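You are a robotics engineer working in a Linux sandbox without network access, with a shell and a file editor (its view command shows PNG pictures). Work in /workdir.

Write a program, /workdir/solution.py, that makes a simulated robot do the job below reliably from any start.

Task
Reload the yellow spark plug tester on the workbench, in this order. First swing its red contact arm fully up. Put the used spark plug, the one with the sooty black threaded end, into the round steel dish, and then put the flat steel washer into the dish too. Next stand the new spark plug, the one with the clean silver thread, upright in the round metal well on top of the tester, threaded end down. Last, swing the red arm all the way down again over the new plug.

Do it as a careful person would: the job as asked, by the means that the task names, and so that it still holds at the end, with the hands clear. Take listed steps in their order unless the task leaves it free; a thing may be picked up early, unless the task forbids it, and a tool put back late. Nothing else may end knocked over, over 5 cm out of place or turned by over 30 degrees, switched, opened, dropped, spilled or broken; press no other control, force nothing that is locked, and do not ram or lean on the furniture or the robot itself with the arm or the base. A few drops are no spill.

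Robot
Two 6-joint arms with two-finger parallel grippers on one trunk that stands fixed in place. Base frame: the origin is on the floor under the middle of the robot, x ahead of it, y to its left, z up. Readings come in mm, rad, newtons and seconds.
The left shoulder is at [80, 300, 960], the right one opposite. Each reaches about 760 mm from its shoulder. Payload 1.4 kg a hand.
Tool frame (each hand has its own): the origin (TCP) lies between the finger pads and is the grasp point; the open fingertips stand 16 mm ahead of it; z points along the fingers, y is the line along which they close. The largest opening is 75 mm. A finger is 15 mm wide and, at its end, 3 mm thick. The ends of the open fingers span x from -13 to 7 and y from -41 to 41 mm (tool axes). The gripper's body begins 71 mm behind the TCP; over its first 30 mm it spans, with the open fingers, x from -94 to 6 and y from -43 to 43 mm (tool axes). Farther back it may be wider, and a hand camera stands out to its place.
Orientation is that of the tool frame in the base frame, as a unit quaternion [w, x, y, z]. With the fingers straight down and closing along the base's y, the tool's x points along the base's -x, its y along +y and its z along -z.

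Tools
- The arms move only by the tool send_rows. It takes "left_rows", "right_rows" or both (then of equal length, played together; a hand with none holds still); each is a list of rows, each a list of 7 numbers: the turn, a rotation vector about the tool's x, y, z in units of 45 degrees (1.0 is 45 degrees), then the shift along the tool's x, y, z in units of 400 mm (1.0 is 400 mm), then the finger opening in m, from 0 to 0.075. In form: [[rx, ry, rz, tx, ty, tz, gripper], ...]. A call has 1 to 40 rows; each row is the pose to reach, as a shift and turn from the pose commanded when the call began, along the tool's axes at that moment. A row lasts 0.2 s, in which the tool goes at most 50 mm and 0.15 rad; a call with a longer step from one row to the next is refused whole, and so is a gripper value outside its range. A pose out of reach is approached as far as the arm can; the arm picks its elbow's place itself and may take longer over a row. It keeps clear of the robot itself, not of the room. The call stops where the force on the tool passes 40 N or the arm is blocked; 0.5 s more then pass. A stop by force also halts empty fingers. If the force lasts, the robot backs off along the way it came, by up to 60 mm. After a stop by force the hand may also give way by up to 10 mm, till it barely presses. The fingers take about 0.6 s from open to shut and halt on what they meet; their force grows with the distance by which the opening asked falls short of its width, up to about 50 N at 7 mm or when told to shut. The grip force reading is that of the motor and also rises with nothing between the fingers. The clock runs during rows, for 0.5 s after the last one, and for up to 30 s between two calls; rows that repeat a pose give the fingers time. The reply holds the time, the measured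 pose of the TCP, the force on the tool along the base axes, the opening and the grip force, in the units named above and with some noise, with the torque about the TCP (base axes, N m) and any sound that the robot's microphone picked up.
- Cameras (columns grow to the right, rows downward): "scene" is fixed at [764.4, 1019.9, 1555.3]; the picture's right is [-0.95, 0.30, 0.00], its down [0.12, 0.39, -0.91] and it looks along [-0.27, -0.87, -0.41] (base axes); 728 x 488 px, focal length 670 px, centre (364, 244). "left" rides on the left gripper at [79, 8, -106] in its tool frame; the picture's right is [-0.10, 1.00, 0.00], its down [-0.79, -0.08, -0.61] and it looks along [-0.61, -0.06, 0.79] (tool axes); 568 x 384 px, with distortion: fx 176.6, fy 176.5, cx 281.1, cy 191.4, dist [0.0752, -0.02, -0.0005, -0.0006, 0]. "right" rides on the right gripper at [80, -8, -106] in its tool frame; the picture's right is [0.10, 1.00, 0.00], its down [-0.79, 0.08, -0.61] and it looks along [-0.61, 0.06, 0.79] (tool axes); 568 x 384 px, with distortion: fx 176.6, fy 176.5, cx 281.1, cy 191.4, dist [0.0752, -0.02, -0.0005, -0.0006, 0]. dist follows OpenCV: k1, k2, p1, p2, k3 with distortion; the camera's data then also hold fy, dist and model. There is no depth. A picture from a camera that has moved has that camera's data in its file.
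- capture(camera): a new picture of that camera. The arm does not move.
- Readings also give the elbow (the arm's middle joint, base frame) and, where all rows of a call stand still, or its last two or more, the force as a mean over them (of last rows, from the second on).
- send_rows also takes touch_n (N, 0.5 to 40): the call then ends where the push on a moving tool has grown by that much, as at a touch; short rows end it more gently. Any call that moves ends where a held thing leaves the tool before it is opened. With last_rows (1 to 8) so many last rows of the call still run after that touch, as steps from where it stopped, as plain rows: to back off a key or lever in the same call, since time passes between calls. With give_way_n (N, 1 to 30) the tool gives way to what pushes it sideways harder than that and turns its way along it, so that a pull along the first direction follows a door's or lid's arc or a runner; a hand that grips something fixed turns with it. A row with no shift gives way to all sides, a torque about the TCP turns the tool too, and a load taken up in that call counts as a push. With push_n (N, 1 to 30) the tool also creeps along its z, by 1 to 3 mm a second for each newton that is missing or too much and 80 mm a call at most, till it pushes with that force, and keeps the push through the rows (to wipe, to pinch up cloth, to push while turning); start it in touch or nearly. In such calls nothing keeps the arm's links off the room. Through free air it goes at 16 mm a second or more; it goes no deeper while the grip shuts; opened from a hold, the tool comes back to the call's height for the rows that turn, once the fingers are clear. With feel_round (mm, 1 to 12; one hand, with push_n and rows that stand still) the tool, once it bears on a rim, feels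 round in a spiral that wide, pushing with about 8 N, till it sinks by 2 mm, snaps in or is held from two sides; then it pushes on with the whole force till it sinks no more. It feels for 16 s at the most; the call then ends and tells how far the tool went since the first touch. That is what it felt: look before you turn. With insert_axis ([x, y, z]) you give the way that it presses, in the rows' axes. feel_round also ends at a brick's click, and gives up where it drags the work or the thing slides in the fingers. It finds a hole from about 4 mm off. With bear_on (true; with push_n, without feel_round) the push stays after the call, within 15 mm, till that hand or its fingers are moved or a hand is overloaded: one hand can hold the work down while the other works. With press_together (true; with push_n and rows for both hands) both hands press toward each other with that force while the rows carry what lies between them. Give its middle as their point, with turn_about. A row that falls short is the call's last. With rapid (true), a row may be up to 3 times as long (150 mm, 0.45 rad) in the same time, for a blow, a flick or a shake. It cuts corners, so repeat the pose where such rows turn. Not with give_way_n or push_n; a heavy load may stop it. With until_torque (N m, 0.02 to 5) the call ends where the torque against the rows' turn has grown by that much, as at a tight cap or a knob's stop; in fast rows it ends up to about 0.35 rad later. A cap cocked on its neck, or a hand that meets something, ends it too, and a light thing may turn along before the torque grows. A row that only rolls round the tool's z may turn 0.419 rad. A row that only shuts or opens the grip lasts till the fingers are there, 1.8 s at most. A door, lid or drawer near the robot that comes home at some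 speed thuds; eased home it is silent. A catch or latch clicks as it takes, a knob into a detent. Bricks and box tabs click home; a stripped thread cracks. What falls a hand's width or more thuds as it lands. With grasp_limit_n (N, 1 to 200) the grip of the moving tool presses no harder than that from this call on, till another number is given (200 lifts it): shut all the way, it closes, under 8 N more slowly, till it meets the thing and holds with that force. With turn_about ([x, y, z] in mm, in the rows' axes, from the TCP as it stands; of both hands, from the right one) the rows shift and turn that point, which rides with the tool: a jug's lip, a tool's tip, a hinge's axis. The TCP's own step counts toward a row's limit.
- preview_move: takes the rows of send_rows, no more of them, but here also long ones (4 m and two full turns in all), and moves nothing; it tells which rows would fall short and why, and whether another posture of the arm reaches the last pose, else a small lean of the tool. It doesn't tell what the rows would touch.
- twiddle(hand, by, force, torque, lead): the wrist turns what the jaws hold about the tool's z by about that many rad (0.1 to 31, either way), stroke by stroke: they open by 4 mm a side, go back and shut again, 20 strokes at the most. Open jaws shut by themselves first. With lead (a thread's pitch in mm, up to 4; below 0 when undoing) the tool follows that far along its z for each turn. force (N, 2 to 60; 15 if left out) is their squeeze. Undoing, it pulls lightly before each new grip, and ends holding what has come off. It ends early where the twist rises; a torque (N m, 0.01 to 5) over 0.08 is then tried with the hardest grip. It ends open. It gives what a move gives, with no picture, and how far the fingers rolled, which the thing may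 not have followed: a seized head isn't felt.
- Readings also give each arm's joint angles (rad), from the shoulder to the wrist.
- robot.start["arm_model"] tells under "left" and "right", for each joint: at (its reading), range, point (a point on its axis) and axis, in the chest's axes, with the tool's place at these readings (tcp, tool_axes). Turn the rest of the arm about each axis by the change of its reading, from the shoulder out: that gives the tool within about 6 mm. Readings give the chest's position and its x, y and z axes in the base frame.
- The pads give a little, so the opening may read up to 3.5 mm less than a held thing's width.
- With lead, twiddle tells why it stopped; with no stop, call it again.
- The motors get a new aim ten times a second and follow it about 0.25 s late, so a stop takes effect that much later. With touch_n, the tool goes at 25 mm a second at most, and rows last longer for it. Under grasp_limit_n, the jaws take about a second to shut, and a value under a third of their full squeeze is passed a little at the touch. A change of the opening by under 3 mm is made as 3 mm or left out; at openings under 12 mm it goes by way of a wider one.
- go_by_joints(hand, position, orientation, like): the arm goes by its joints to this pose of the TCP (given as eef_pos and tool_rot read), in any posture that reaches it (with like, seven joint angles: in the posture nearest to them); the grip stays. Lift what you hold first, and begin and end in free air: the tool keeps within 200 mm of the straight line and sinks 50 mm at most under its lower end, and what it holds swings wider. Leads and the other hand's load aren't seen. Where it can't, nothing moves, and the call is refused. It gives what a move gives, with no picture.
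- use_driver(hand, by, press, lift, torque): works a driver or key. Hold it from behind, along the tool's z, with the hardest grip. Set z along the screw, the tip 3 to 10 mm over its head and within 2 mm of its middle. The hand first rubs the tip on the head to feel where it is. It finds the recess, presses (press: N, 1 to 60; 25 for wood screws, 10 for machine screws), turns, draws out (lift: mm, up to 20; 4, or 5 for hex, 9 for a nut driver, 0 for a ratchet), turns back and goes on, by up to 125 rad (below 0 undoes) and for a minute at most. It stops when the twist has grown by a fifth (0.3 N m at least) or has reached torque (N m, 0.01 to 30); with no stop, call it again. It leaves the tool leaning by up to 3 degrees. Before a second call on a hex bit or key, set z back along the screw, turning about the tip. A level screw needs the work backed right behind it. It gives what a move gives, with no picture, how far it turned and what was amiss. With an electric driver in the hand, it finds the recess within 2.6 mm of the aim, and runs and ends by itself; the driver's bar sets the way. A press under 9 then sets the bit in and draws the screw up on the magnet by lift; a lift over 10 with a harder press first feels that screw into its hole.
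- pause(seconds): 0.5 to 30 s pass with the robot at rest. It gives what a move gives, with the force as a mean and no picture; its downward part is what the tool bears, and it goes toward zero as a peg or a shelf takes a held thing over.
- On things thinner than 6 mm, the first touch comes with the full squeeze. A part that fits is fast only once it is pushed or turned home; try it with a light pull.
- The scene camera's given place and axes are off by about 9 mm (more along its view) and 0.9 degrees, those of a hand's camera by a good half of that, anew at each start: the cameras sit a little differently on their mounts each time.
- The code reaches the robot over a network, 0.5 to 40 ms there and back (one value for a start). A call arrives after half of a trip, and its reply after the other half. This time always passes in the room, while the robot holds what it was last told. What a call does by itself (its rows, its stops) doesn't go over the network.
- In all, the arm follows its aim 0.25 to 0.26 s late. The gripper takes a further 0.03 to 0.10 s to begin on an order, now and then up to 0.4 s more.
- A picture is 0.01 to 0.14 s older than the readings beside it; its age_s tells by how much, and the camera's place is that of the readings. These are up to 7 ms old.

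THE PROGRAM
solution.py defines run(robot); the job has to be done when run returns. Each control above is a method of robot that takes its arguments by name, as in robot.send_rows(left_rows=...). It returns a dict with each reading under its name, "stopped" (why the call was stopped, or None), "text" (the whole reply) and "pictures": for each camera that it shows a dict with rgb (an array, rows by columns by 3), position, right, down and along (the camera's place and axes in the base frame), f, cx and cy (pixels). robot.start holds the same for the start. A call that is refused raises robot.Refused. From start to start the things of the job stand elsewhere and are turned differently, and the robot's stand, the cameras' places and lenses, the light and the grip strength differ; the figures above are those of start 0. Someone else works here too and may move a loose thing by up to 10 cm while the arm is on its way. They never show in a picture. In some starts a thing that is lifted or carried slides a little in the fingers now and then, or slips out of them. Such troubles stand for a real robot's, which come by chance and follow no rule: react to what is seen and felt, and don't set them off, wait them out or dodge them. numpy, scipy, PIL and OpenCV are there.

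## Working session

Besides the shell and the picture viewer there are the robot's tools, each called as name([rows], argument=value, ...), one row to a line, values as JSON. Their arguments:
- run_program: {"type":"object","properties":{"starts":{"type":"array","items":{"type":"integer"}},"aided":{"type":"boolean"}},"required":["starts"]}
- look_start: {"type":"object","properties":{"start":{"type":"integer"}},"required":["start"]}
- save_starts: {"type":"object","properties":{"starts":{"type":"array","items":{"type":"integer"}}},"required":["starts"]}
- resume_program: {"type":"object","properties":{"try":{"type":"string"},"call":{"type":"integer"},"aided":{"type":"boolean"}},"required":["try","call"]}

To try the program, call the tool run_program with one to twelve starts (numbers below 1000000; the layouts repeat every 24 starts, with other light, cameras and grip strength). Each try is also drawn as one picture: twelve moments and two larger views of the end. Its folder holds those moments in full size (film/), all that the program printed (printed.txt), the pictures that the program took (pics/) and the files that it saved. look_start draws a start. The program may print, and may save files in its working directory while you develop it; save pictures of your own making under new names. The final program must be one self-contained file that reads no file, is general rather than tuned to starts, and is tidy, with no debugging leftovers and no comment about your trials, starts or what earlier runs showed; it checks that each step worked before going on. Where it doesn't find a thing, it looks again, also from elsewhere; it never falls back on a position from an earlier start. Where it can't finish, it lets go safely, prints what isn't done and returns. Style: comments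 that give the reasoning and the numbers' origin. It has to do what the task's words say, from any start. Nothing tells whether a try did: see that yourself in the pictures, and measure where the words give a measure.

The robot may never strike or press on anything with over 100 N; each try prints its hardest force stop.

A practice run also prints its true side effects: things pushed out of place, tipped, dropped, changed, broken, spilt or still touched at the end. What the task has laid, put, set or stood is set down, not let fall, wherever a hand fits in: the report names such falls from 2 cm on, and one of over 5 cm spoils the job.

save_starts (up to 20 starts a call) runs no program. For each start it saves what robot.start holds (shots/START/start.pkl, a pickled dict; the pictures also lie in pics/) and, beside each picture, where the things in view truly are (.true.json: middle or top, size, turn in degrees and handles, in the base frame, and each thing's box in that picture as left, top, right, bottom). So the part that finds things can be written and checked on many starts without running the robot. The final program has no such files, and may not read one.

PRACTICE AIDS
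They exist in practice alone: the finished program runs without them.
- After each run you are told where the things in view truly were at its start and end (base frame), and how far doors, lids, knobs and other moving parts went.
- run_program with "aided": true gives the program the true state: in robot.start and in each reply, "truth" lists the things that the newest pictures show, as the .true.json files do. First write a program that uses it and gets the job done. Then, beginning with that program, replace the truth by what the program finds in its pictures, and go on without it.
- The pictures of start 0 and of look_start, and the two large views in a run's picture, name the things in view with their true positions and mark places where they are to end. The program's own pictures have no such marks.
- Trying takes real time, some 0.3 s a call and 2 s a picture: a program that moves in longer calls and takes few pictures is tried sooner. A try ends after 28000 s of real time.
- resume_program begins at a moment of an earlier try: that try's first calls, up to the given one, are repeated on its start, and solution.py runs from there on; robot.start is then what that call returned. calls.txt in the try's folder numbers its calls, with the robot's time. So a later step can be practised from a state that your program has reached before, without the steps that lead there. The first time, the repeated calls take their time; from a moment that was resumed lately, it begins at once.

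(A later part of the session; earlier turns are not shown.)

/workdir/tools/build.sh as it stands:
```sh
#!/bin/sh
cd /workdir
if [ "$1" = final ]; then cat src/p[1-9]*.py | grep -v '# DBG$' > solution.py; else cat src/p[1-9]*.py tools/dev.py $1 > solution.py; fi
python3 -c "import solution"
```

```bash
cd /workdir && cat src/p7_job*
```

```text
# ---- The job -----------------------------------------------------------------------------------
HOVER = 55.0        # how far above its work a hand stops to look
KNOB_OPENING = 38.0
KNOB_GRIP = np.array([-3.0, 0.0, 4.0])      # where the knob's middle is held, in the tool frame


def way_up(axes):
    """The steepest way that keeps a thing midway between the fingers, and so in sight."""
    return unit(UP - times(axes[..., 2, 1], axes[..., 1]))


def ways_round(thing, axes):
    """A thing is round, so a grip on it may be turned about its axis. Gives the grip's frames
    in the room, shaped (axis, way, 3, 3), and what each way costs."""
    if abs(axes[0, 2]) < 0.5:
        # Beyond 45 degrees the upper finger would hardly reach past a lying plug's axis.
        leans = np.arange(-45, 46, 7.5) * DEG
        level = tool_axes(np.arctan2(axes[:, 1], axes[:, 0]) + np.pi, 0.0)
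        return level[:, None] @ turn(times(leans, EYE[0])), (leans / (25 * DEG)) ** 2
    azimuths = np.arange(-75, 76, 7.5) * DEG
    frames = tool_axes(azimuths, np.pi / 2 if isinstance(thing, Plug) else 0.0)
    return np.broadcast_to(frames, (len(axes),) + frames.shape), 0.3 * azimuths ** 2


class Job(Bench):
    def __init__(self, robot):
        super().__init__(robot)
        self.spoilt = []    # tool poses at which something went wrong, to be shunned thereafter
        self.lever_touched = False      # since it was last seen

    # -- Choosing grips
    def work_poses(self, arm, thing, grip, middles, axes):
        """For each resting pose of a thing, the best tool pose for this grip, and its cost."""
        frames, costs = ways_round(thing, axes)
        turns = frames @ grip.T
        seat = arm.hold[0] if arm.held else thing.seat(grip, turns[0])
        places = middles[:, None] - apply(turns, seat)
        if isinstance(thing, Plug) and not arm.held:    # near the fingertips, it may swing round
            costs = costs + (np.maximum(seat[:, 2] - 7, 0) / 2) ** 2
        # With open fingers, the hand has to be higher if it leans sideways.
        opening = thing.width + 16 if arm.held else thing.opening
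        floor = np.where(np.abs(axes[:, 2]) < 0.5, middles[:, 2] - thing.height, 0)[:, None]
        rise = np.maximum(floor + tip_depth(turns, opening) - places[..., 2], 0)
        opened = places + times(rise, UP)
        room = np.minimum(joint_room(arm.joints_for(places, turns)),
                          joint_room(arm.joints_for(opened + HOVER * way_up(turns), turns)))
        usable = room > 0.04
        costs = np.where(usable, costs + (np.maximum(0.14 - room, 0) / 0.05) ** 2, np.inf)
        if usable.any():
            # Lifted off what it stands on, the hand must be free and should have room to spare.
            low, *high = (self.clearance(arm, at[usable] + lift * UP, turns[usable], width,
                                         (thing, self.other(arm))) for at, lift, width in
                          ((opened, 4, opening), (opened, 12, opening), (places, 12, thing.width)))
            cramped = (np.maximum(11 - np.minimum(*high), 0) / 2.5) ** 2
            costs[usable] += np.where(low > 2.5, cramped, np.inf)
        for place, turned in self.spoilt:
            costs += 6 * np.exp(-(norm(places - place) / 25) ** 2
                                - ((turns - turned) ** 2).sum((-2, -1)) / 0.2)
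        best = np.arange(len(middles)), costs.argmin(1)
        return costs[best], places[best], turns[best]

    def best_pose(self, arm, thing, grip, middles, axes, extra=0.0):
        costs, places, turns = self.work_poses(arm, thing, grip, np.atleast_2d(middles),
                                               np.atleast_2d(axes))
        best = (costs + extra).argmin()
        if np.isinf(costs[best]):
            raise Failed(f"the {arm.name} hand can't get there with the {thing.name}")
        dbg('pose', arm.name, 'cost', costs[best], places[best], 'z', turns[best][:, 2] * 10, 'lean', np.arcsin(turns[best][2, 1]) / DEG, 'room', joint_room(arm.joints_for(places[best], turns[best])))  # DBG
        return places[best], turns[best]

    def resting_poses(self, thing, points, yaw_step):
        """A thing lying on each of these points, a plug in all directions: middles, axes and
        the points of its rims."""
        axes = thing.lying_axes(yaw_step)
        rims = np.array([thing.rims(0, axis) for axis in axes])
        at, turned = combinations(range(len(points)), range(len(axes)))
        middles = points[at] + thing.height * UP
        return middles, axes[turned], middles[:, None] + rims[turned]

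    def places_in_dish(self, thing):
        """Resting poses on the dish's floor, clear of what lies there, and their costs. They
        are in its near half, as the machines at the back of the bench may overhang the other."""
        points = level_grid(self.dish.place - [24, 0, 0], (12, 36), 12, DISH_FLOOR).reshape(-1, 3)
        middles, axes, rims = self.resting_poses(thing, points, 30)
        room = DISH_FLOOR_RADIUS - norm((rims - self.dish.place)[..., :2]).max(1)
        if thing is self.washer:
            room = np.minimum(room, self.used_plug.distance(rims).min(1) - 4)
            extra = 0
        else:   # to one side, which leaves the other free for the washer
            aside = (rims - self.dish.place)[..., 1]
            extra = np.minimum(aside.max(1), -aside.min(1)) / 6
        costs = extra + (np.maximum(12 - room, 0) / 6) ** 2 + (middles - self.dish.place)[:, 0] / 24
        return middles[room > 3], axes[room > 3], costs[room > 3]

    def places_in_well(self, thing):
        return self.tester.world(WELL + PLUG_HALF * UP)[None], -UP[None], np.zeros(1)

    def places_on_bench(self, thing):
        """Resting poses on bare wood, well away from the bench's edge and from everything."""
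        points = level_grid((540, 0), (60, 280), 20, BENCH)[:, ::3].reshape(-1, 3)
        room = on_map(self.bare_room, points) - 10
        for other in self.things:
            if other.known and other is not thing:
                room = np.minimum(room, other.distance(points))
        costs = (np.maximum(70 - room, 0) / 20) ** 2 + norm(points - thing.place) / 150
        chosen = [i for i in np.argsort(costs) if room[i] > 40][:14]
        middles, axes, _ = self.resting_poses(thing, points[chosen], 22.5)
        return middles, axes, np.repeat(costs[chosen], len(middles) // max(len(chosen), 1))

    def plan(self, thing, goal):
        """Arm and grip with which to take a thing. Where no grip suits both its place and the
        goal, also a resting pose on the bench from which another grip leads on. None if no
        hand can take it where it lies."""
        *stops, stop_costs = self.places_on_bench(thing)
        *ends, end_costs = goal
        choices, first, between, last = [], [], [], []
        for arm in self.arms:
            for grip, cost in thing.grips:
                costs = self.work_poses(arm, thing, grip, np.r_[[thing.place], stops[0]],
                                        np.r_[[thing.axis], stops[1]])[0]
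                choices.append((arm, grip))
                first.append(cost + costs[0])
                between.append(costs[1:])
                last.append(cost + (self.work_poses(arm, thing, grip, *ends)[0] + end_costs).min())
        first, between, last = np.array(first), np.array(between).T, np.array(last)
        if first.min() == np.inf:
            return None
        direct = first + last
        # Laying it down and taking it again is one more chance of a mishap, which costs extra.
        relayed = (first + between).min(1) + (between + last).min(1) + stop_costs + 6
        dbg('plan', thing.name, 'first', first.min(), 'last', last.min(), 'direct', direct.min(), 'relayed', relayed.min(initial=np.inf))  # DBG
        if direct.min() <= relayed.min(initial=1e3):
            return *choices[direct.argmin()], None
        if relayed.min(initial=np.inf) == np.inf:
            raise Failed(f"no hand can bring the {thing.name} there")
        stop = relayed.argmin()
        dbg('stop', stops[0][stop], stops[1][stop])  # DBG
        return *choices[(first + between[stop]).argmin()], (stops[0][stop], stops[1][stop])

    # -- Taking and laying down
    def floor_under(self, point):
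        if self.dish.known and self.dish.covers(point):
            return DISH_FLOOR
        return CASE_TOP if self.tester.covers(point) else BENCH

    @staticmethod
    def standing_on(floor, place, axes, opening):
        """The tool's place over or under the given one at which its lower tip is on the floor."""
        return place * [1, 1, 0] + times(floor + tip_depth(axes, opening), UP)

    @staticmethod
    def press_down(arm, height, pushes):
        """Let the hand bear on what is expected at this height. The force readings are too
        coarse to tell that it does; instead, a growing push no longer lowers the soft arm.
        Gives how much too high the hand stays, and the push."""
        for push in pushes:
            before = arm.pose[0][2] - height
            arm.follow(arm.aim, push=push)
            above = arm.pose[0][2] - height
            dbg('  down', push, before, above, (arm.pose[0] - arm.pose_at(arm.aim)[0])[:2])  # DBG
            if above < -3 or (above < 2 and before - above < 0.7 and push > pushes[0]):
                break
        return above, push

    def touch_down(self, arm, place, axes):
        """Come to a pose in which the hand or its load bears on something below."""
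        arm.go_straight(place + 20 * way_up(axes), axes, 8)
        for height in (12, 9, 7):       # each move makes up for the miss of the one before
            arm.go_straight(place + height * way_up(axes), axes, 4)
            if norm((arm.pose[0] - arm.pose_at(arm.aim)[0])[:2]) < 2:
                break
        arm.go_straight(place, axes, 3, push=0)
        return self.press_down(arm, place[2], (0.7, 1.4, 2.2, 3.0))

    @staticmethod
    def check_hold(arm, thing):
        """The opening reads some mm less than what is held, most so at the fingertips."""
        if not -6 < arm.opening - thing.width < 3:
            raise Failed(f"the {thing.name} isn't properly in the fingers")

    def has_moved(self, thing, view):
        """How far a thing's ends are from where they were taken to be, or None if unseen."""
        place, axis = thing.place, thing.axis
        if not self.spot(thing, [view]) and not thing.is_still_in(view):
            return None
        return norm(thing.place - place) + 20 * norm(thing.axis - axis)

    def take(self, arm, thing, grip):
        """Take a lying thing and lift it. It is looked at from above and again from between the
        open fingers, as someone may shift it in the meantime."""
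        floor = self.floor_under(thing.place)
        dbg('take', thing.name, arm.name, 'grip', np.arcsin(grip[0, 2]) / DEG, grip[1, 1])  # DBG
        place, axes = self.best_pose(arm, thing, grip, thing.place, thing.axis)
        self.spoilt.append((place, axes))       # till the thing is safely lifted
        place = self.standing_on(floor, place, axes, thing.opening)
        self.travel(arm, place + HOVER * way_up(axes), axes, thing.opening)
        moved = self.has_moved(thing, self.look(arm))
        if moved is None or moved > 8:
            thing.known = moved is not None
            raise Failed(f"the {thing.name} isn't where it was")
        place = self.standing_on(floor, thing.place - axes @ thing.seat(grip, axes), axes,
                                 thing.opening)
        above, push = self.touch_down(arm, place, axes)
        if (self.has_moved(thing, self.look(arm)) or 0) > 5 or above > 3.5:
            raise Failed(f"the fingers didn't come down beside the {thing.name}")
        # A leaning hand sinks as it closes, so that its lower tip stays on the floor.
        openings, push = np.arange(thing.opening, thing.width + 2, -4), min(push + 1, 3)
        arm.trace(self.standing_on(floor, place, axes, openings - 4), axes, openings=openings,
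                  push=push, grasp_limit_n=thing.squeeze)
        dbg('  closing', arm.pose[0] - self.standing_on(floor, place, axes, thing.width), turn_vector(arm.pose[1].T @ axes) / DEG)  # DBG
        arm.set_opening(0, push)
        self.check_hold(arm, thing)
        place, axes = arm.pose
        arm.held, arm.grip = thing, grip
        arm.hold = thing.seat(grip, axes), grip[:, 2 if thing is self.washer else 0]
        dbg('closed', arm.opening, 'seat', arm.hold[0], 'seen', (thing.place - place) @ axes, 'tip', place[2] - tip_depth(axes, thing.width) - floor)  # DBG
        arm.go_straight(place + 30 * way_up(axes), axes, 5)
        self.check_hold(arm, thing)
        self.spoilt.pop()

    def roll_down(self, arm, place, axes, gap):
        """Lay a plug flat that hangs thread down and keeps the hand this much too high. The
        thread's end, 40 mm from the grip, is set on its place; the grip swings down round it."""
        tilts = np.linspace(np.arcsin(min((gap + 6) / 40, 1)), 0, 12)
        arc = place + 40 * (times(1 - np.cos(tilts), axes @ arm.grip[:, 0])
                            + times(np.sin(tilts), UP))
        arm.go_straight(place + (gap + 10) * UP, axes, 5)
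        arm.go_straight(arc[0] + 4 * UP, axes, 5)
        arm.trace(arc, axes, push=1)
        return self.press_down(arm, place[2], (1.5, 3, 4.5))[0]

    def lay_down(self, arm, place, axes, most=16):
        """Lower the held thing from above this pose till it or a fingertip bears, and let go
        unless the fingertips are then too high above the floor."""
        thing = arm.held
        floor = self.floor_under(place + axes @ arm.hold[0])
        place = self.standing_on(floor, place, axes, thing.width)
        gap = max(0, -(thing.rims(*arm.hold) @ axes[2]).min() - 1 - tip_depth(axes, thing.width))
        gap += self.touch_down(arm, place + gap * UP, axes)[0]
        if gap > 12 and isinstance(thing, Plug):
            dbg('roll', gap)  # DBG
            gap = self.roll_down(arm, place, axes, gap)
        dbg('let go at', gap)  # DBG
        if gap > most:
            self.spoilt.append((place, axes))
            raise Failed(f"something is in the way of the {thing.name}")
        # Without the push, the fingers don't drag the dish along as they part.
        openings = thing.width + np.array([-8, -8, 0, 4, 8, 12, 16])
        arm.held = None
        arm.trace(self.standing_on(floor + gap, place, axes, np.maximum(openings, thing.width)),
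                  axes, openings=openings, push=0)
        thing.place = np.r_[thing.place[:2], floor + thing.height]
        thing.axis = UP if thing is self.washer else axes @ arm.grip[:, 0]
        place = self.standing_on(floor, place, axes, openings[-1])
        arm.go_straight(place + HOVER * way_up(axes), axes, 6)

    def lay_on_bench(self, arm, *resting):
        """Only the thing itself can hold the hand up over bare wood, so it is let go anyway."""
        place, axes = self.best_pose(arm, arm.held, arm.grip, *resting)
< truncated lines 260-312 >
...      plan = self.plan(thing, places(thing))
            if plan is None:
                self.drag_free(thing)
                continue
            arm, grip, stop = plan
            self.park(self.other(arm))
            self.take(arm, thing, grip)
            if stop is None:
                return arm
            self.lay_on_bench(arm, *stop)
            arm.set_opening(thing.opening + 10)
            if not self.spot(thing, [self.look(arm)]):
                self.find(thing)
        raise Failed(f"the {thing.name} doesn't come to lie as it should")

    def carry_over_dish(self, arm, place, axes):
        """Bring the held thing above this pose in the dish. Where there is room, it comes in
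        level, 16 mm over the rim, so that it has only a short way to fall should it slip."""
        place = place + (self.dish.place[2] + 16 - DISH_FLOOR) * np.r_[way_up(axes)[:2], 1]
        gates = circle(self.dish.place, UP, DISH_RADIUS + 15, 24) - axes @ arm.hold[0]
        gates[:, 2] = place[2]
        ways = np.linspace(gates, place, 12)
        gates = gates[(joint_room(arm.joints_for(ways, axes)).min(0) > 0.01)
                      & (self.clearance(arm, ways, axes, arm.opening).min(0) > 8)]
        if len(gates) and not self.dish.covers(arm.held.place):
            self.travel(arm, gates[norm(gates - arm.pose[0]).argmin()], axes)
            arm.go_straight(place, axes, 12)
        else:
            self.travel(arm, place, axes)

    def put_in_dish(self, thing):
        for sought in (self.dish, thing):
            if not sought.known:
                self.find(sought)
        if self.is_in_dish(thing):
            return
        arm = self.fetch(thing, self.places_in_dish)
        for _ in range(4):      # till the dish is seen to stand where the hand expects it
            place, axes = self.best_pose(arm, thing, arm.grip, *self.places_in_dish(thing))
            self.carry_over_dish(arm, place, axes)
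            before = self.dish.place
            moved = self.has_moved(self.dish, self.look(arm))
            self.dish.known = moved is not None
            if not self.dish.known or moved < 9:
                break
        if not self.dish.known or moved >= 9:
            raise Failed("the dish isn't where it was")
        self.lay_down(arm, place + self.dish.place - before, axes)
        arm.set_opening(OPEN - 15)
        # It was let go on the floor of the dish. Unless it is seen there, that counts only if
        # the dish hasn't moved meanwhile.
        view = self.look(arm)
        moved = self.has_moved(self.dish, view)
        self.dish.known = moved is not None
        thing.known = self.dish.known and (self.spot(thing, [view]) or moved < 12)
        if not self.is_in_dish(thing):
            raise Failed(f"the {thing.name} isn't seen in the dish")

    # -- The well
    def measure_hold(self, arm):
        """Correct the held plug's pose in the fingers from the pictures of both hands."""
        views = [self.look(hand).without(self.tester.bodies()[2:3]) for hand in self.arms]
        place, axes = arm.pose
        score, hold, swing = arm.held.hold_in(views, place, axes, arm.hold)
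        dbg('hold', np.r_[(hold[0] - arm.hold[0])[0], swing / DEG, (hold[0] - arm.hold[0])[2]], score, 'off', LOG.off(self, arm.held, place + axes @ hold[0]), 'tilt', np.arccos(-(axes @ hold[1])[2]) / DEG)  # DBG
        if score < 0.24:    # wrong poses reach 0.2, right ones about 0.4
            raise Failed(f"the {arm.held.name} isn't seen as it should sit in the fingers")
        arm.hold, arm.grip = hold, turn(swing * EYE[1]) @ arm.grip

    def insert(self, arm):
        """Put the held plug into the well while the other hand watches from the side."""
        def pose():
            return self.best_pose(arm, plug, arm.grip, *self.places_in_well(plug))

        plug, helper = arm.held, self.other(arm)
        place, axes = pose()
        # It is first looked at a little short of the well, where it can't hit the post.
        self.travel(arm, place + (WELL_DEPTH + 20) * UP - 16 * axes[:, 2], axes)
        side = axes[:, 1] * np.sign(axes[:, 1] @ (helper.foot - place))
        self.watch(helper, ball(place + 22 * UP, 45), side + 0.5 * UP)
        for _ in range(3):
            for gap in (20, 8):
                self.measure_hold(arm)
                place, axes = pose()
                arm.go_straight(place + (WELL_DEPTH + gap - 10) * UP, axes, 4)
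            arm.go_straight(place, axes, 2.5, push=0)
            # Each of its shoulders may catch on the rim, and drops in as the hand circles.
            angles = np.arange(1, 25) * 30 * DEG
            circling = times(np.minimum(np.minimum(angles, angles[-1] - angles) / 2, 1),
                             heading(angles))
            for radius, enough in ((2.5, 2), (4, 5), (5.5, 9)):
                dbg('circle', radius, arm.pose[0] - place)  # DBG
                if arm.pose[0][2] - place[2] > enough:
                    arm.trace(place + radius * circling, axes, push=1.5)
            if arm.pose[0][2] - place[2] < 9:
                break
            arm.go_straight(place + (WELL_DEPTH + 20) * UP, axes, 4)
        else:
            raise Failed("the new plug doesn't go into the well")
        # Its seat is tight for the last 4 mm. The readings also sink by 0.3 mm per N of push and
        # may be 3 mm off, so a harder push follows the first one that seems to have done it.
        arm.held, heights = None, []
        for push in (5, 8, 11, 14, 17, 20):
            arm.follow(arm.aim, push=push)
            heights.append(arm.pose[0][2] + 0.3 * push - place[2])
            self.look(helper); dbg('press', push, heights[-1], 'true', LOG.truth.get('new spark plug', {}).get('centre', [0])[-1])  # DBG
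            if len(heights) > 1 and max(heights[-2:]) < 0:
                break
        arm.follow([arm.aim] * 9, [0, 0, 0, 0, 13, 17, 22, 30, 40], push=0)
        arm.go_straight(place - 45 * axes[:, 2], axes, 6)
        self.park(arm)

    def is_in_well(self, plug):
        """If the plug was last known to hang thread down over the tester, look whether it now
        stands in the well; from the well's end of the case, it has paint behind it."""
        if plug.axis[2] > -0.8 or not self.tester.covers(plug.place):
            return False
        plug.place, plug.known = self.places_in_well(plug)[0][0], True      # to keep clear of it
        arm = self.arms_along_tester()[0]
        self.park(self.other(arm))
        # One picture can't tell it from a plug that leans behind the well.
        verdicts = []
        for direction in ([1, -0.2, 0.95], [1, 0.55, 0.95], [1, -0.55, 1.3], [1, -0.9, 1.6]):
            view = self.watch(arm, ball(plug.place, 35), self.tester.axes @ direction)
            verdicts.append(self.tester.has_plug_in(view))
            if 2 in (verdicts.count(True), verdicts.count(False)):
                break
        plug.known = verdicts.count(True) > verdicts.count(False)
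        dbg('in well', verdicts, LOG.off(self, plug, plug.place))  # DBG
        return plug.known

    def stand_in_well(self):
        if not self.is_in_well(self.new_plug):
            self.insert(self.fetch(self.new_plug, self.places_in_well))
            if not self.is_in_well(self.new_plug):
                raise Failed("the new plug isn't seen in the well")

    # -- The lever
    def knob_poses(self, arm, angles):
        """Tool poses that hold the knob at these angles, and the least room of the joints. The
        pads close along the hinge, so the knob can turn between them."""
        azimuth = self.tester.yaw + np.pi / 2
        down, up = combinations(np.arange(50, 81, 5) * DEG, np.arange(60, 96, 5) * DEG)
        axes = tool_axes(azimuth, down[:, None] + np.outer(up - down, angles / LEVER_UP))
        places = self.tester.on_lever(angles) - axes @ KNOB_GRIP
        room = np.minimum(joint_room(arm.joints_for(places, axes)),
                          joint_room(arm.joints_for(places - 45 * axes[..., 2], axes))).min(1)
        # Given room enough, the hand is to turn little and to come at a slant from above.
        merits = np.minimum(room, 0.09) - 0.03 * np.abs(up - down) - 0.06 * np.abs(down - 1.1)
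        best = merits.argmax()
        dbg('knob', arm.name, down[best] / DEG, up[best] / DEG, room[best])  # DBG
        return places[best], axes[best], room[best]

    def swing_lever(self, goal):
        # The swing eases in and out. It ends a degree short, since the arm is stiff along its
        # reach and would shove the light tester if it went past the upper stop.
        tester = self.tester
        shares = (1 - np.cos(np.linspace(0, np.pi, 38))) / 2
        angles = tester.lever + shares * (goal - DEG - tester.lever)
        arm, (places, axes, room) = max(((arm, self.knob_poses(arm, angles)) for arm in self.arms),
                                        key=lambda choice: choice[1][2])
        if room < 0:
            raise Failed("the red arm is out of reach")
        self.park(self.other(arm))
        self.travel(arm, places[0] - 45 * axes[0, :, 2], axes[0], KNOB_OPENING)
        self.look(arm)
        if self.tester is not tester:
            raise Failed("the tester isn't where it was")
        self.lever_touched = True
        for short in (15, 0):
            arm.go_straight(places[0] - short * axes[0, :, 2], axes[0], 6)
        arm.set_opening(0, grasp_limit_n=10)
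        arm.set_opening(0)
        dbg('knob grip', arm.opening, arm.pose[0] - places[0])  # DBG
        if not 2 * KNOB_RADIUS - 4.5 < arm.opening < 2 * KNOB_RADIUS + 3:
            raise Failed("the fingers missed the red arm's knob")
        try:
            arm.trace(places, axes, push=0)
        finally:    # if the hand was stopped on the way, so was the lever
            tester.lever = angles[norm(places - arm.pose[0]).argmin()]
        if goal == LEVER_DOWN:      # against the catch and the pads' friction on the knob
            harder = 2 if angles[0] < 25 * DEG else 1       # it was pressed in vain before
            self.press_down(arm, places[-1, 2] - 2, harder * np.array([1.5, 3, 5, 7.5, 10]))
        dbg('swung', arm.opening, arm.pose[0] - places[-1])  # DBG
        arm.follow([arm.aim] * 4, [0, 0, 0, KNOB_OPENING], push=0)
        arm.go_straight(places[-1] - 45 * axes[-1, :, 2], axes[-1], 8)
        self.park(arm)

    def measure_lever(self):
        """Look at the lever, and at the tester too, as that may have slid under the hand."""
        directions = [[0.8, -0.7, 0.7], [-0.8, -0.7, 0.7], [1, 0, 0.6], [-1, -0.2, 1]]
        for arm, direction in zip(2 * self.arms_along_tester(), directions):
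            tester = self.tester
            points = np.r_[tester.bodies()[0], tester.on_lever(tester.lever, np.arange(0, 91, 15))]
            self.park(self.other(arm))
            view = self.watch(arm, points, tester.axes @ direction, touched=True)
            angle = self.tester.lever_in(view)
            dbg('lever seen', angle and angle / DEG, LOG.truth.get('tester contact arm', {}).get('now'))  # DBG
            if angle is not None:
                self.tester.lever, self.lever_touched = np.clip(angle, LEVER_DOWN, LEVER_UP), False
                return
        raise Failed("the red arm isn't to be seen")

    def lever_is_at(self, stop):
        """Pictures tell the lever's angle to 3 degrees when it is up and to 1 when it is down.
        There it rests 2 degrees below level if the plug is home, and higher if not."""
        if self.lever_touched:
            self.measure_lever()
        return abs(self.tester.lever - stop) < (5 if stop == LEVER_UP else 1) * DEG

    def set_lever(self, stop):
        if not self.lever_is_at(stop):
            self.swing_lever(stop)
            if not self.lever_is_at(stop):
                raise Failed("the red arm isn't at its stop")

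    # -- Mishaps
    def back_off(self, arm):
        """Leave close quarters by the way that has the most room."""
        place, axes = arm.pose
        if self.clearance(arm, place, axes, arm.opening) > 20:
            return
        ways = unit([UP, UP - axes[:, 2], -axes[:, 2], UP - EYE[0]])
        places = place + np.arange(10, 51, 10)[:, None, None] * ways
        room = self.clearance(arm, places, axes, arm.opening).clip(None, 20).sum(0)
        reachable = joint_room(arm.joints_for(places, axes)).min(0) > -0.03
        arm.trace(places[:, np.where(reachable, room, -np.inf).argmax()], axes)

    def put_back(self, arm):
        """Lay what a hand holds on the bench. A plug may have turned so far in the fingers that
        no pose lays it flat; then the nearest grip that works stands in for the true one."""
        thing = arm.held
        *resting, extra = self.places_on_bench(thing)
        self.park(self.other(arm))
        arm.grip = min([arm.grip] + [grip for grip, _ in thing.grips], key=lambda grip: (
            30 * norm(turn_vector(grip.T @ arm.grip))
            + (self.work_poses(arm, thing, grip, *resting)[0] + extra).min(initial=np.inf)))
        self.lay_on_bench(arm, *resting, extra)
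        thing.known = False

    def recover(self):
        """Free both hands after a mishap."""
        for arm in self.arms:
            if arm.held:
                arm.set_opening(0)
            if not arm.held and arm.asked_opening < 25:
                arm.set_opening(arm.opening + 22)
            self.back_off(arm)
        for arm in self.arms:
            if arm.held:
                self.put_back(arm)

    def finish(self):
        self.recover()
        for arm in self.arms:
            self.park(arm)

    def manages(self, name, step, tries=10):
        """Do a step, anew after each mishap; tells whether it came to its end."""
        for done_before in range(tries):
            try:
                if done_before:
                    self.recover()
                step()
                return True
            except Exception as trouble:    # the hands are to be freed after the unforeseen too
                print(f"Trying to {name}: {trouble}.")
                if not isinstance(trouble, Failed): import traceback; print('CRASH', traceback.format_exc())  # DBG
        return False


def run(robot):
    job = Job(robot)
    steps = [("look the bench over", job.survey),
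             ("swing the red arm up", lambda: job.set_lever(LEVER_UP)),
             ("put the used plug into the dish", lambda: job.put_in_dish(job.used_plug)),
             ("put the washer into the dish", lambda: job.put_in_dish(job.washer)),
             ("stand the new plug in the well", job.stand_in_well),
             ("swing the red arm down", lambda: job.set_lever(LEVER_DOWN))]
    while steps and job.manages(*steps[0]):
        steps.pop(0)
    left_over = [name for name, _ in steps]
    if not job.manages("get the hands clear", job.finish):
        left_over.append("get the hands clear")
    print("Not done: " + ", ".join(left_over) + "." if left_over else "The tester is reloaded.")
```

```bash
cd /workdir && sed -n 258,314p src/p7_job.py; cat src/p6_bench.py
```

```text
        """Only the thing itself can hold the hand up over bare wood, so it is let go anyway."""
        place, axes = self.best_pose(arm, arm.held, arm.grip, *resting)
        self.travel(arm, place + 40 * way_up(axes), axes)
        self.lay_down(arm, place, axes, most=45)

    def drag(self, thing, touch, shift):
        """Drag a thing with shut fingertips that bear on this point, if a hand has the room."""
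        touches = touch + np.linspace(0, shift, 5)
        touches = np.r_[touches, touches[[0, -1]] + 30 * UP][:, None]
        options = []
        for arm in self.arms:
            aside = np.arctan2(*(touch - arm.foot)[1::-1])
            angles = self.random.uniform([aside - 1, 0, -2], [aside + 1, 1.1, 2], (1500, 3))
            axes = tool_axes(*angles.T)
            places = self.standing_on(touches[..., 2], touches - axes @ SHUT_TIPS, axes, 0)
            room = self.clearance(arm, places + 10 * UP, axes, 0, (thing, self.other(arm))).min(0)
            usable = (joint_room(arm.joints_for(places, axes)).min(0) > 0.05) & (room > 5)
            merits = np.where(usable, np.minimum(room, 9) / 20 - axes[:, 2, 2], -np.inf)
            options.append((merits.max(), arm, places[0, merits.argmax()], axes[merits.argmax()]))
        merit, arm, place, axes = max(options, key=lambda option: option[0])
        if np.isinf(merit):
            return False
        dbg('drag', thing.name, arm.name, shift, 'z', axes[:, 2] * 10, 'y', axes[:, 1] * 10)  # DBG
        self.park(self.other(arm))
        self.travel(arm, place + 30 * UP, axes, 0)
        self.look(arm)
        self.touch_down(arm, place, axes)
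        arm.go_straight(place + shift, axes, 3, push=2.5)
        arm.go_straight(place + shift + 30 * UP, axes, 6)
        thing.place = thing.place + shift
        self.find(thing)
        return True

    def drag_free(self, thing):
        """Drag a thing that is too far off or hemmed in to where it can be taken."""
        drags = [(touch, length * way) for way, touch in thing.drags() for length in (30, 55, 80)]
        shifts = np.array([shift for _, shift in drags])
        ends, axes = thing.place + shifts, np.broadcast_to(thing.axis, shifts.shape)
        costs = norm(shifts) / 40 + np.min([cost + self.work_poses(arm, thing, grip, ends, axes)[0]
                                            for arm in self.arms for grip, cost in thing.grips], 0)
        swept = thing.rims(thing.place + 3 * UP, thing.axis) + np.linspace(0, shifts[:, None], 20)
        room = self.distance(swept, (thing, *self.arms)).min(-1)
        stays_up = (self.tester.covers(ends, -20) if self.tester.covers(thing.place)
                    else on_map(self.bare_room, ends) > 25)
        usable = np.isfinite(costs) & stays_up & (room.min(0) > np.minimum(room[0], 2) - 1)
        if not any(usable[i] and self.drag(thing, *drags[i]) for i in np.argsort(costs)):
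            thing.known = False     # it may have been mistaken
            raise Failed(f"no hand can get at the {thing.name}")

    def fetch(self, thing, places):
        """Get a thing into a hand in such a way that it can be put on one of the places."""
        for _ in range(4):
            if not thing.known:
                self.find(thing)
            plan = self.plan(thing, places(thing))
            if plan is None:
                self.drag_free(thing)
# ---- Seeing the bench and moving over it -------------------------------------------------------
MAP_MIDDLE, MAP_HALF, MAP_STEP = np.array([620, 0]), np.array([260, 560]), 5
# Poses of the left hand (x, y, z; azimuth, tilt, roll in degrees), mirrored for the right one.
# From the survey's, the wrist sees the middle of the bench at well different joint angles.
SURVEY = [(420, 220, 1110, -20, 30, 0), (480, 160, 1030, -20, 22, -25),
          (500, 180, 1070, -35, 35, 40), (470, 270, 1090, -10, 28, 0)]
PARKED = (320, 330, 1060, 0, 20, 0)


def mirrored(arm, pose):
    x, y, z, azimuth, tilt, roll = np.array(pose) * [1, arm.side, 1, arm.side, 1, arm.side]
    return np.array([x, y, z], float), tool_axes(azimuth * DEG, tilt * DEG, roll * DEG)


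def on_map(values, points):
    cells = np.round((points[..., :2] - MAP_MIDDLE + MAP_HALF) / MAP_STEP).astype(int)
    cells = np.clip(cells, 0, np.array(values.shape) - 1)
    return values[cells[..., 0], cells[..., 1]]


class Bench:
    """What is known of the workplace, how to find out more, and moves that keep clear of it."""

    def __init__(self, robot):
        self.robot = robot
        self.arms = Arm(robot, "left"), Arm(robot, "right")
        self.tester = None
        self.dish, self.washer = Dish("dish"), Washer("washer")
        self.used_plug, self.new_plug = Plug("used plug", True), Plug("new plug", False)
        self.used_plug.twin, self.new_plug.twin = self.new_plug, self.used_plug
        self.things = self.dish, self.new_plug, self.used_plug, self.washer
        self.bare_room = self.clutter_room = np.full((1, 1), np.inf)    # maps, mm from borders
        self.surveyed = False
        self.random = np.random.default_rng(0)

    def other(self, arm):
        return self.arms[arm is self.arms[0]]

    def nearer_arm(self, point):
        return self.arms[int(point[1] < 0)]

    def arms_along_tester(self):
        """The arm towards the well's end of the tester, and the other."""
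        return sorted(self.arms, key=lambda arm: -self.tester.local(arm.foot)[0])

    # -- Looking
    def look(self, arm, touched=False):
        """Take a picture, calibrate the arm with it and give it without the hands' parts."""
        picture = self.robot.capture(camera=arm.name)["pictures"][arm.name]
        whole = View(picture, None, None)

        def without_hands():
            whole.place, whole.axes = arm.camera_pose(arm.links, arm.errors)
            return whole.without([hand.pose[0] + body @ hand.pose[1].T for hand in self.arms
                                  for body in hand_shadows(hand.opening)])

        arm.wood = without_hands().wood_colour(arm.wood)
        whole.develop(arm.wood)
        if not arm.held and arm.opening > 25 and sum(at is None for at, _ in arm.sightings) < 5:
            self.sight(arm, whole, None, lambda eye: finger_outline(arm.opening))
        view = without_hands().without(self.bodies_of(self.things))
        if touched or not self.tester:
            self.locate_tester(arm, view)
        if self.tester and self.sight(arm, view, arm.links, self.tester.outline) is False:
            self.locate_tester(arm, view)
        return without_hands()

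    def locate_tester(self, arm, view):
        """Find the tester for the first time, or with a calibrated arm after it may have slid."""
        old = self.tester
        if old and sum(at is not None for at, _ in arm.sightings) < 3:
            return
        new = find_tester(view, arm.camera_spread(arm.links)[1], old)
        corners = box_corners(0, CASE)
        dbg('find_tester', new and new.place, new and new.yaw / DEG, new and old and norm(new.world(corners) - old.world(corners)).max())  # DBG
        if new and (not old or norm(new.world(corners) - old.world(corners)).max() > 2):
            new.lever = old.lever if old else LEVER_DOWN
            self.tester = new

    @staticmethod
    def sight(arm, view, joints, outline_from):
        """Fit a known outline in a picture and learn from it. Tells whether it fitted, or None
        if too little of it should be in sight to say."""
        pose, spread = arm.camera_spread(joints)
        outline = outline_from(pose[0])
        expected = view.shows(view.project(outline.points, *pose)).sum()
        if expected < 40:
            return None
        at_outline = np.c_[EYE, np.cross(EYE, outline.points.mean(0) - pose[0]).T]
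        doubt = np.sqrt(np.linalg.eigvalsh(at_outline @ spread @ at_outline.T)[-1])
        guess = pose
        if doubt > 2.5:
            rolls = [0] if doubt < 8 else [-0.07, 0, 0.07]
            guess = search_camera(view, outline, *pose, min(3 * doubt, 60), rolls)
        fit, count, share = fit_camera(view, outline_from, guess, pose, spread, view.shows)
        change = pose_change(*fit[:2], *pose)
        if joints is not None: dbg('  sight', arm.name, 'n', int(count), share, 'chi', change @ np.linalg.solve(spread, change), at_outline @ change)  # DBG
        if count > 25 and share > 0.4 and change @ np.linalg.solve(spread, change) < 40:
            arm.learn(joints, fit)
            return True
        return False if expected > 75 else None

    @staticmethod
    def bodies_of(things):
        return [thing.rims(thing.place, thing.axis) for thing in things if thing.known]

    def is_on_bench(self, points):
        return ~self.tester.covers(points) & (on_map(self.clutter_room, points) > 15)

    def is_on_case(self, points):
        """Not on its fittings: the round test key looks much like the washer."""
        return self.tester.covers(points) & (self.tester.fittings_distance(points) > 0)

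    def best_in(self, view, thing, near=None):
        """The best match for a thing in a picture, on any level where it may lie: score, middle
        and axis. With near, only the surroundings of that point are searched."""
        case, *fittings = self.tester.bodies()
        view = view.without(fittings + self.bodies_of(set(self.things[1:]) - {thing}))
        levels = [(BENCH, [case] + self.bodies_of({self.dish} - {thing}), self.is_on_bench)]
        if thing is not self.dish:
            levels.append((CASE_TOP, [], self.is_on_case))
        area = (MAP_MIDDLE, MAP_HALF - 60) if near is None else (near, (40, 40))
        found = [(0.0, None, None)]
        for height, in_front, allowed in levels:
            grid = level_grid(*area, thing.grid_step, height + thing.height)
            # From afar and at a flat angle, too much looks alike.
            close = ((norm(grid - view.place) < 480)
                     & (unit(view.place - grid)[..., 2] > (0.2 if thing is self.dish else 0.35)))
            matches = thing.candidates(view.without(in_front), grid, allowed(grid) & close)
            found += [match for match in matches if allowed(match[1])]
        dish = self.dish
        if (thing is not dish and dish.known and norm(view.place - dish.place) < 280
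                and (near is None or dish.covers(near))):
            score, *pose = dish.best_inside(view.without([case]), thing)
            dbg('  in dish?', thing.name, score)  # DBG
            found.append((score * thing.least_match / thing.least_match_in_dish, *pose))
        return max(found, key=lambda match: match[0])

    def is_in_dish(self, thing):
        return (thing.known and self.dish.place is not None and self.dish.covers(thing.place, -15)
                and DISH_FLOOR < thing.place[2] < self.dish.place[2])

    def spot(self, thing, views):
        """Look for a thing in these pictures, first where it was, and take over what is found."""
        for near in ([thing.place, None] if thing.known else [None]):
            matches = [self.best_in(view, thing, near) for view in views]
            # What several pictures agree on outweighs a chance likeness in one.
            good = [match for match in matches if match[0] > thing.least_match]
            score, place, axis = max(good or matches, key=lambda match: match[0] + sum(
                other[0] for other in good if norm(other[1] - match[1]) < 15))
            dbg('  spot', thing.name, score, place, 'off', LOG.off(self, thing, place))  # DBG
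            if score > thing.least_match:
                for inside in filter(self.is_in_dish, self.things[1:] * (thing is self.dish)):
                    inside.place = inside.place + place - thing.place
                thing.place, thing.axis, thing.known = place, axis, True
                return True
        return False

    def watch(self, arm, points, direction, touched=False):
        """Look at these points from as near as is safe and from about this direction."""
        mount = arm.camera_pose(None, arm.errors)
        own = View(self.robot.start["pictures"][arm.name], *mount).without(hand_shadows(OPEN))
        target = points.mean(0)
        # A random search that narrows down: azimuth, tilt and roll of the tool, the way from
        # the target to the camera and the logarithm of its length.
        best = np.r_[np.arctan2(*(target - arm.foot)[1::-1]), 0.65, 0, unit(direction), np.log(240)]
        for spread in (1, 0.5, 0.25):
            trials = np.r_[[best], self.random.normal(
                best, spread * np.array([0.6, 0.4, 0.6, 0.3, 0.3, 0.3, 0.25]), (2500, 7))]
            axes, ways = tool_axes(*trials[:, :3].T), unit(trials[:, 3:6])
            distances = np.maximum(np.exp(trials[:, 6]), 140)
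            places = target + times(distances, ways) - axes @ mount[0]
            unseen = (~own.shows(own.project((points - places[:, None]) @ axes))).sum(1)
            off_centre = 1 + (apply(axes, mount[1][:, 2]) * ways).sum(1)
            costs = (distances / 60 + 15 * (1 - ways @ unit(direction)) + 1.5 * unseen
                     + 4 * off_centre + 0.3 * trials[:, 2] ** 2)
            usable = joint_room(arm.joints_for(places, axes)) > 0.06
            usable[usable] = self.clearance(arm, places[usable], axes[usable], OPEN) > 35
            if not usable.any():
                raise Failed(f"the {arm.name} hand finds no place to look from")
            index = np.where(usable, costs, np.inf).argmin()
            best = trials[index]
        dbg('watch', arm.name, 'd', distances[index], 'way', ways[index], 'unseen', unseen[index])  # DBG
        self.travel(arm, places[index], axes[index], OPEN)
        return self.look(arm, touched)

    def find(self, thing):
        """Search for a thing: round its last place from several sides, then all over the bench."""
        thing.known = False
        looks = [] if thing.place is None else [(thing.place, side) for side in (0, 1, -1)]
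        looks += [(self.tester.place + [x, y, 0], 0) for x in (-50, 70)
                  for y in (0, -150, 150, -320, 320)]
        for place, side in looks:
            arm = self.nearer_arm(place + 100 * side * EYE[1])
            target = np.r_[place[:2], CASE_TOP if self.tester.covers(place) else BENCH]
            try:
                self.park(self.other(arm))
                if self.spot(thing, [self.watch(arm, ball(target, 50), [-0.6, 0.6 * side, 1])]):
                    return
            except Failed as trouble:
                print(f"While looking for the {thing.name}: {trouble}.")
        raise Failed(f"the {thing.name} isn't to be seen")

    def survey(self):
        """Calibrate both arms on the tester and find everything once. If this has to be done
        again, the hands look from other places."""
        stray = self.surveyed * np.array([15, 50, 15, 12, 4, 10])
        self.surveyed, self.tester, views = True, None, []
        for arm in self.arms:
            arm.forget_errors()
            place = arm.pose[0]
            if place[2] < BENCH + 50:   # the hands start in front of the bench, below its top
                arm.go_straight(np.r_[place[:2] - [20, 0], BENCH + 110], tool_axes(0, 8 * DEG), 30)
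        for arm in self.arms:
            for pose, opening in zip(SURVEY, (30, OPEN, 30, 50)):
                self.travel(arm, *mirrored(arm, pose + stray * self.random.uniform(-1, 1, 6)),
                            opening)
                views.append(self.look(arm))
            self.park(arm)
        angles = [angle for angle in map(self.tester.lever_in, views)
                  if angle is not None] if self.tester else []
        dbg('lever', np.array(angles) / DEG)  # DBG
        if len(angles) < 2:
            raise Failed("the tester with its red arm isn't to be seen")
        self.tester.lever = np.median(angles)
        if not self.spot(self.dish, views):
            self.find(self.dish)
        self.map_bench(views)
        for thing in self.things[1:]:
            self.spot(thing, views)

    def map_bench(self, views):
        """Map the bare wood. What lies beyond it and is neither tester nor dish is clutter."""
        grid = level_grid(MAP_MIDDLE, MAP_HALF, MAP_STEP, BENCH)
        seen, bare = np.zeros((2,) + grid.shape[:2], np.uint8)
        for view in views:
            pixels = view.project(grid)
            shown = view.without(self.tester.bodies() + self.bodies_of([self.dish])).shows(pixels)
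            seen |= shown
            bare |= (shown & (np.abs(sample(view.grey, pixels)) < 0.085)
                     & (sample(view.light, pixels) > -0.7))
        # Closing wipes out small things and marks, opening the fringes of the tester and dish.
        bare = cv2.morphologyEx(bare, cv2.MORPH_OPEN, np.ones((3, 3)))
        bare = cv2.morphologyEx(bare, cv2.MORPH_CLOSE, np.ones((9, 9)))
        bare[:int(np.median(bare.argmax(0)))] = 0   # the edge is straight; a drawer is wood too
        clutter = cv2.morphologyEx(seen & (1 - bare) & np.maximum.accumulate(bare),
                                   cv2.MORPH_OPEN, np.ones((7, 7)))
        self.bare_room, self.clutter_room = (
            np.minimum(cv2.distanceTransform(area, cv2.DIST_L2, 5), 100) * MAP_STEP
            for area in (bare, 1 - clutter))
        cv2.imwrite('map.png', np.dstack([bare, seen, clutter])[::-1, ::-1] * 200)  # DBG

    # -- Keeping clear
    def distance(self, points, ignored):
        """Distance from all that is known, but for the ignored things, arms or "lever"."""
        # The clutter's height is unknown, and its parts may overhang.
        distances = [points[..., 2] - BENCH, on_map(self.clutter_room, points) - 15]
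        distances += [thing.distance(points) for thing in self.things
                      if thing.known and thing not in ignored]
        if self.tester:
            distances += [self.tester.case_distance(points), self.tester.fittings_distance(points)]
            if "lever" not in ignored:
                distances.append(self.tester.lever_distance(points))
        for arm in self.arms:
            if arm not in ignored:
                place, axes = arm.pose
                ends = place + np.array([[0, 0, 0], [-44, 0, -90], [-60, 0, -190], [85, 0, -114]]
                                        ) @ axes.T
                distances += [rod_distance(points, ends[1], ends[i]) - radius
                              for i, radius in ((0, arm.opening / 2 + 10), (2, 62), (3, 22))]
        return np.min(distances, 0)

    def clearance(self, arm, places, axes, opening, ignored=()):
        """Least room round the hand and what it holds, at each of these poses."""
        spheres = hand_spheres(opening)
        spheres[:, 3] += 0.04 * (15 - spheres[:, 2])    # the wrist may give by two degrees
        if arm.held and arm.held not in ignored:
            spheres = np.r_[spheres, np.pad(arm.held.rims(*arm.hold)[::3], ((0, 0), (0, 1)))]
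        points = places[..., None, :] + spheres[:, :3] @ flip(axes)
        return (self.distance(points, (arm, arm.held, *ignored)) - spheres[:, 3]).min(-1)

    def travel(self, arm, place, axes, opening=None):
        """Go to a pose through free air, straight in joint angles or else by two corners."""
        start, goal = arm.aim, arm.joints_for(place, axes)
        if joint_room(goal) < -0.02:
            raise Failed(f"a pose is out of the {arm.name} arm's reach")
        widest = max(arm.opening, opening or 0)

        def rate(corners):
            shares = np.linspace(0, 1, 12)[:, None]
            joints = corners[:, :-1, None] + shares * np.diff(corners, axis=1)[:, :, None]
            places, turns = arm.pose_at(joints.reshape(len(corners), -1, 6))
            room = self.clearance(arm, places, turns, widest)
            lengths = norm(np.diff(places, axis=1)).sum(1)
            costs = (np.maximum(25 - room, 0) ** 2).mean(1) + lengths / 8
            if arm.held:    # should it slip, it is to land on the bench, not in front of it
                costs += places[:, [0, -1], 0].min(1) - places[..., 0].min(1)
            return costs, room.min(1) - np.minimum(room[:, [0, -1]].min(1), 20)

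        corners = np.linspace(start, goal, 4)[None]
        costs, spare = rate(corners)
        if spare[0] < -1:
            shares = self.random.uniform([0, 0.5], [0.5, 1], (400, 2))
            places, turns = arm.pose_at(start + times(shares, goal - start))
            detour = self.random.uniform([-110, -90, 0], [30, 90, 110], (400, 2, 3))
            nod = turn(times(self.random.uniform(-0.5, 0.1, (400, 1)), EYE[1]))
            between = arm.joints_for(places + detour * self.random.uniform(0.2, 1, (400, 1, 1)),
                                     nod @ turns)
            between = between[joint_room(between).min(1) > 0][:150]
            corners = np.repeat(corners, len(between) + 1, axis=0)
            corners[1:, 1:3] = between
            costs, spare = rate(corners)
        best = (costs - 20 * spare).argmin()
        dbg('travel', arm.name, place, 'ways', len(corners), 'spare', spare[best])  # DBG
        if spare[best] < -12:
            raise Failed(f"the {arm.name} hand finds no free way")
        path = []
        for a, b in zip(corners[best], corners[best][1:]):
            count = rows_for(pose_change(*forward(b), *forward(a)), 18 if arm.held else 28, 0.1)
            path += list(np.linspace(a, b, count + 1)[1:])
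        if arm.held and self.dish.known: _p, _a = arm.pose_at(np.array(path)); _p = _p + _a @ arm.hold[0]; dbg('  fall', (_p[self.dish.covers(_p), 2] - DISH_FLOOR - arm.held.height).max(initial=0), 'top', _p[:, 2].max())  # DBG
        arm.follow(path[:-1] + list(goal + times([0.45, 0.15, 0], path[-2] - goal)), opening)

    def park(self, arm):
        place, axes = mirrored(arm, PARKED)
        if norm(arm.pose[0] - place) > 30:
            self.travel(arm, place, axes)
```

```bash
cd /workdir && sh tools/build.sh && cat tools/dev.py | head -80
```

```text
# ---- development wrapper
import pickle as _pickle, time as _time
np.set_printoptions(precision=1, suppress=True, linewidth=220)
_NAMES = {'dish': 'parts dish', 'washer': 'washer', 'used plug': 'sooty spark plug', 'new plug': 'new spark plug'}
class _Log:
    def __init__(s, robot):
        s.r = robot; s.start = robot.start; s.Refused = robot.Refused; s.n = 0
        s.truth = {}; s.note(robot.start); s.views = []; s.moves = []
    def note(s, r):
        for e in r.get('truth') or []: s.truth[e['name']] = e
    def mine(s, job, name):
        t = s.truth.get('spark plug tester'); e = s.truth.get(name)
        if not t or not e or not job.tester: return None
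        return job.tester.world(Tester(np.r_[t['centre'][:2], 900.], t['yaw'] * DEG).local(np.array(e['centre'])))
    def off(s, job, thing, place):
        p = s.mine(job, _NAMES[thing.name])
        return '' if p is None or place is None else f"{place - p} (tilt {s.truth[_NAMES[thing.name]].get('tilt')})"
    def __getattr__(s, name):
        def call(**kw):
            r = getattr(s.r, name)(**kw); s.n += 1; s.note(r); s.last = r
            if r.get('stopped'): dbg('STOPPED', r['stopped'])
            for l in r['text'].split('\n'):
                if 'heard' in l: dbg('SOUND', l)
            return r
        return call
_lines = []; LOG = None
def dbg(*a):
    _lines.append(f'[{LOG.n if LOG else 0}] ' + ' '.join(f'{v:.2f}' if isinstance(v, (float, np.floating)) else ' '.join(str(v).split()) if isinstance(v, np.ndarray) else str(v) for v in a))
_print = print
def print(*a): dbg('PRINT', *a); _print(*a)
_look = Bench.look
def _logged_look(self, arm, *a, **kw):
    v = _look(self, arm, *a, **kw)
    pic = dict(LOG.last['pictures'][arm.name])
    LOG.views.append(dict(n=LOG.n, hand=arm.name, pic=pic, place=v.place, axes=v.axes, unhidden=v.unhidden, wood=arm.wood,
        tester=self.tester and (self.tester.place, turn_vector(self.tester.axes)[2]), lever=self.tester and self.tester.lever, truth=copy.deepcopy(LOG.truth),
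        mine={k: LOG.mine(self, n) for k, n in _NAMES.items()}, things={t.name: (t.place, t.axis, t.known) for t in self.things},
        arms={a.name: (a.pose, a.opening, a.held and a.held.name, a.hold) for a in self.arms}))
    return v
Bench.look = _logged_look
_run = run
def run(robot):
    global LOG
    LOG = _Log(robot); t = _time.process_time(); del _lines[:]
    try: _run(LOG)
    finally:
        dbg('cpu', _time.process_time() - t)
        _pickle.dump(LOG.views, open('views.pkl', 'wb')); _pickle.dump(LOG.moves, open('moves.pkl', 'wb')); open('dbg.txt', 'w').write('\n'.join(_lines) + '\n')
```

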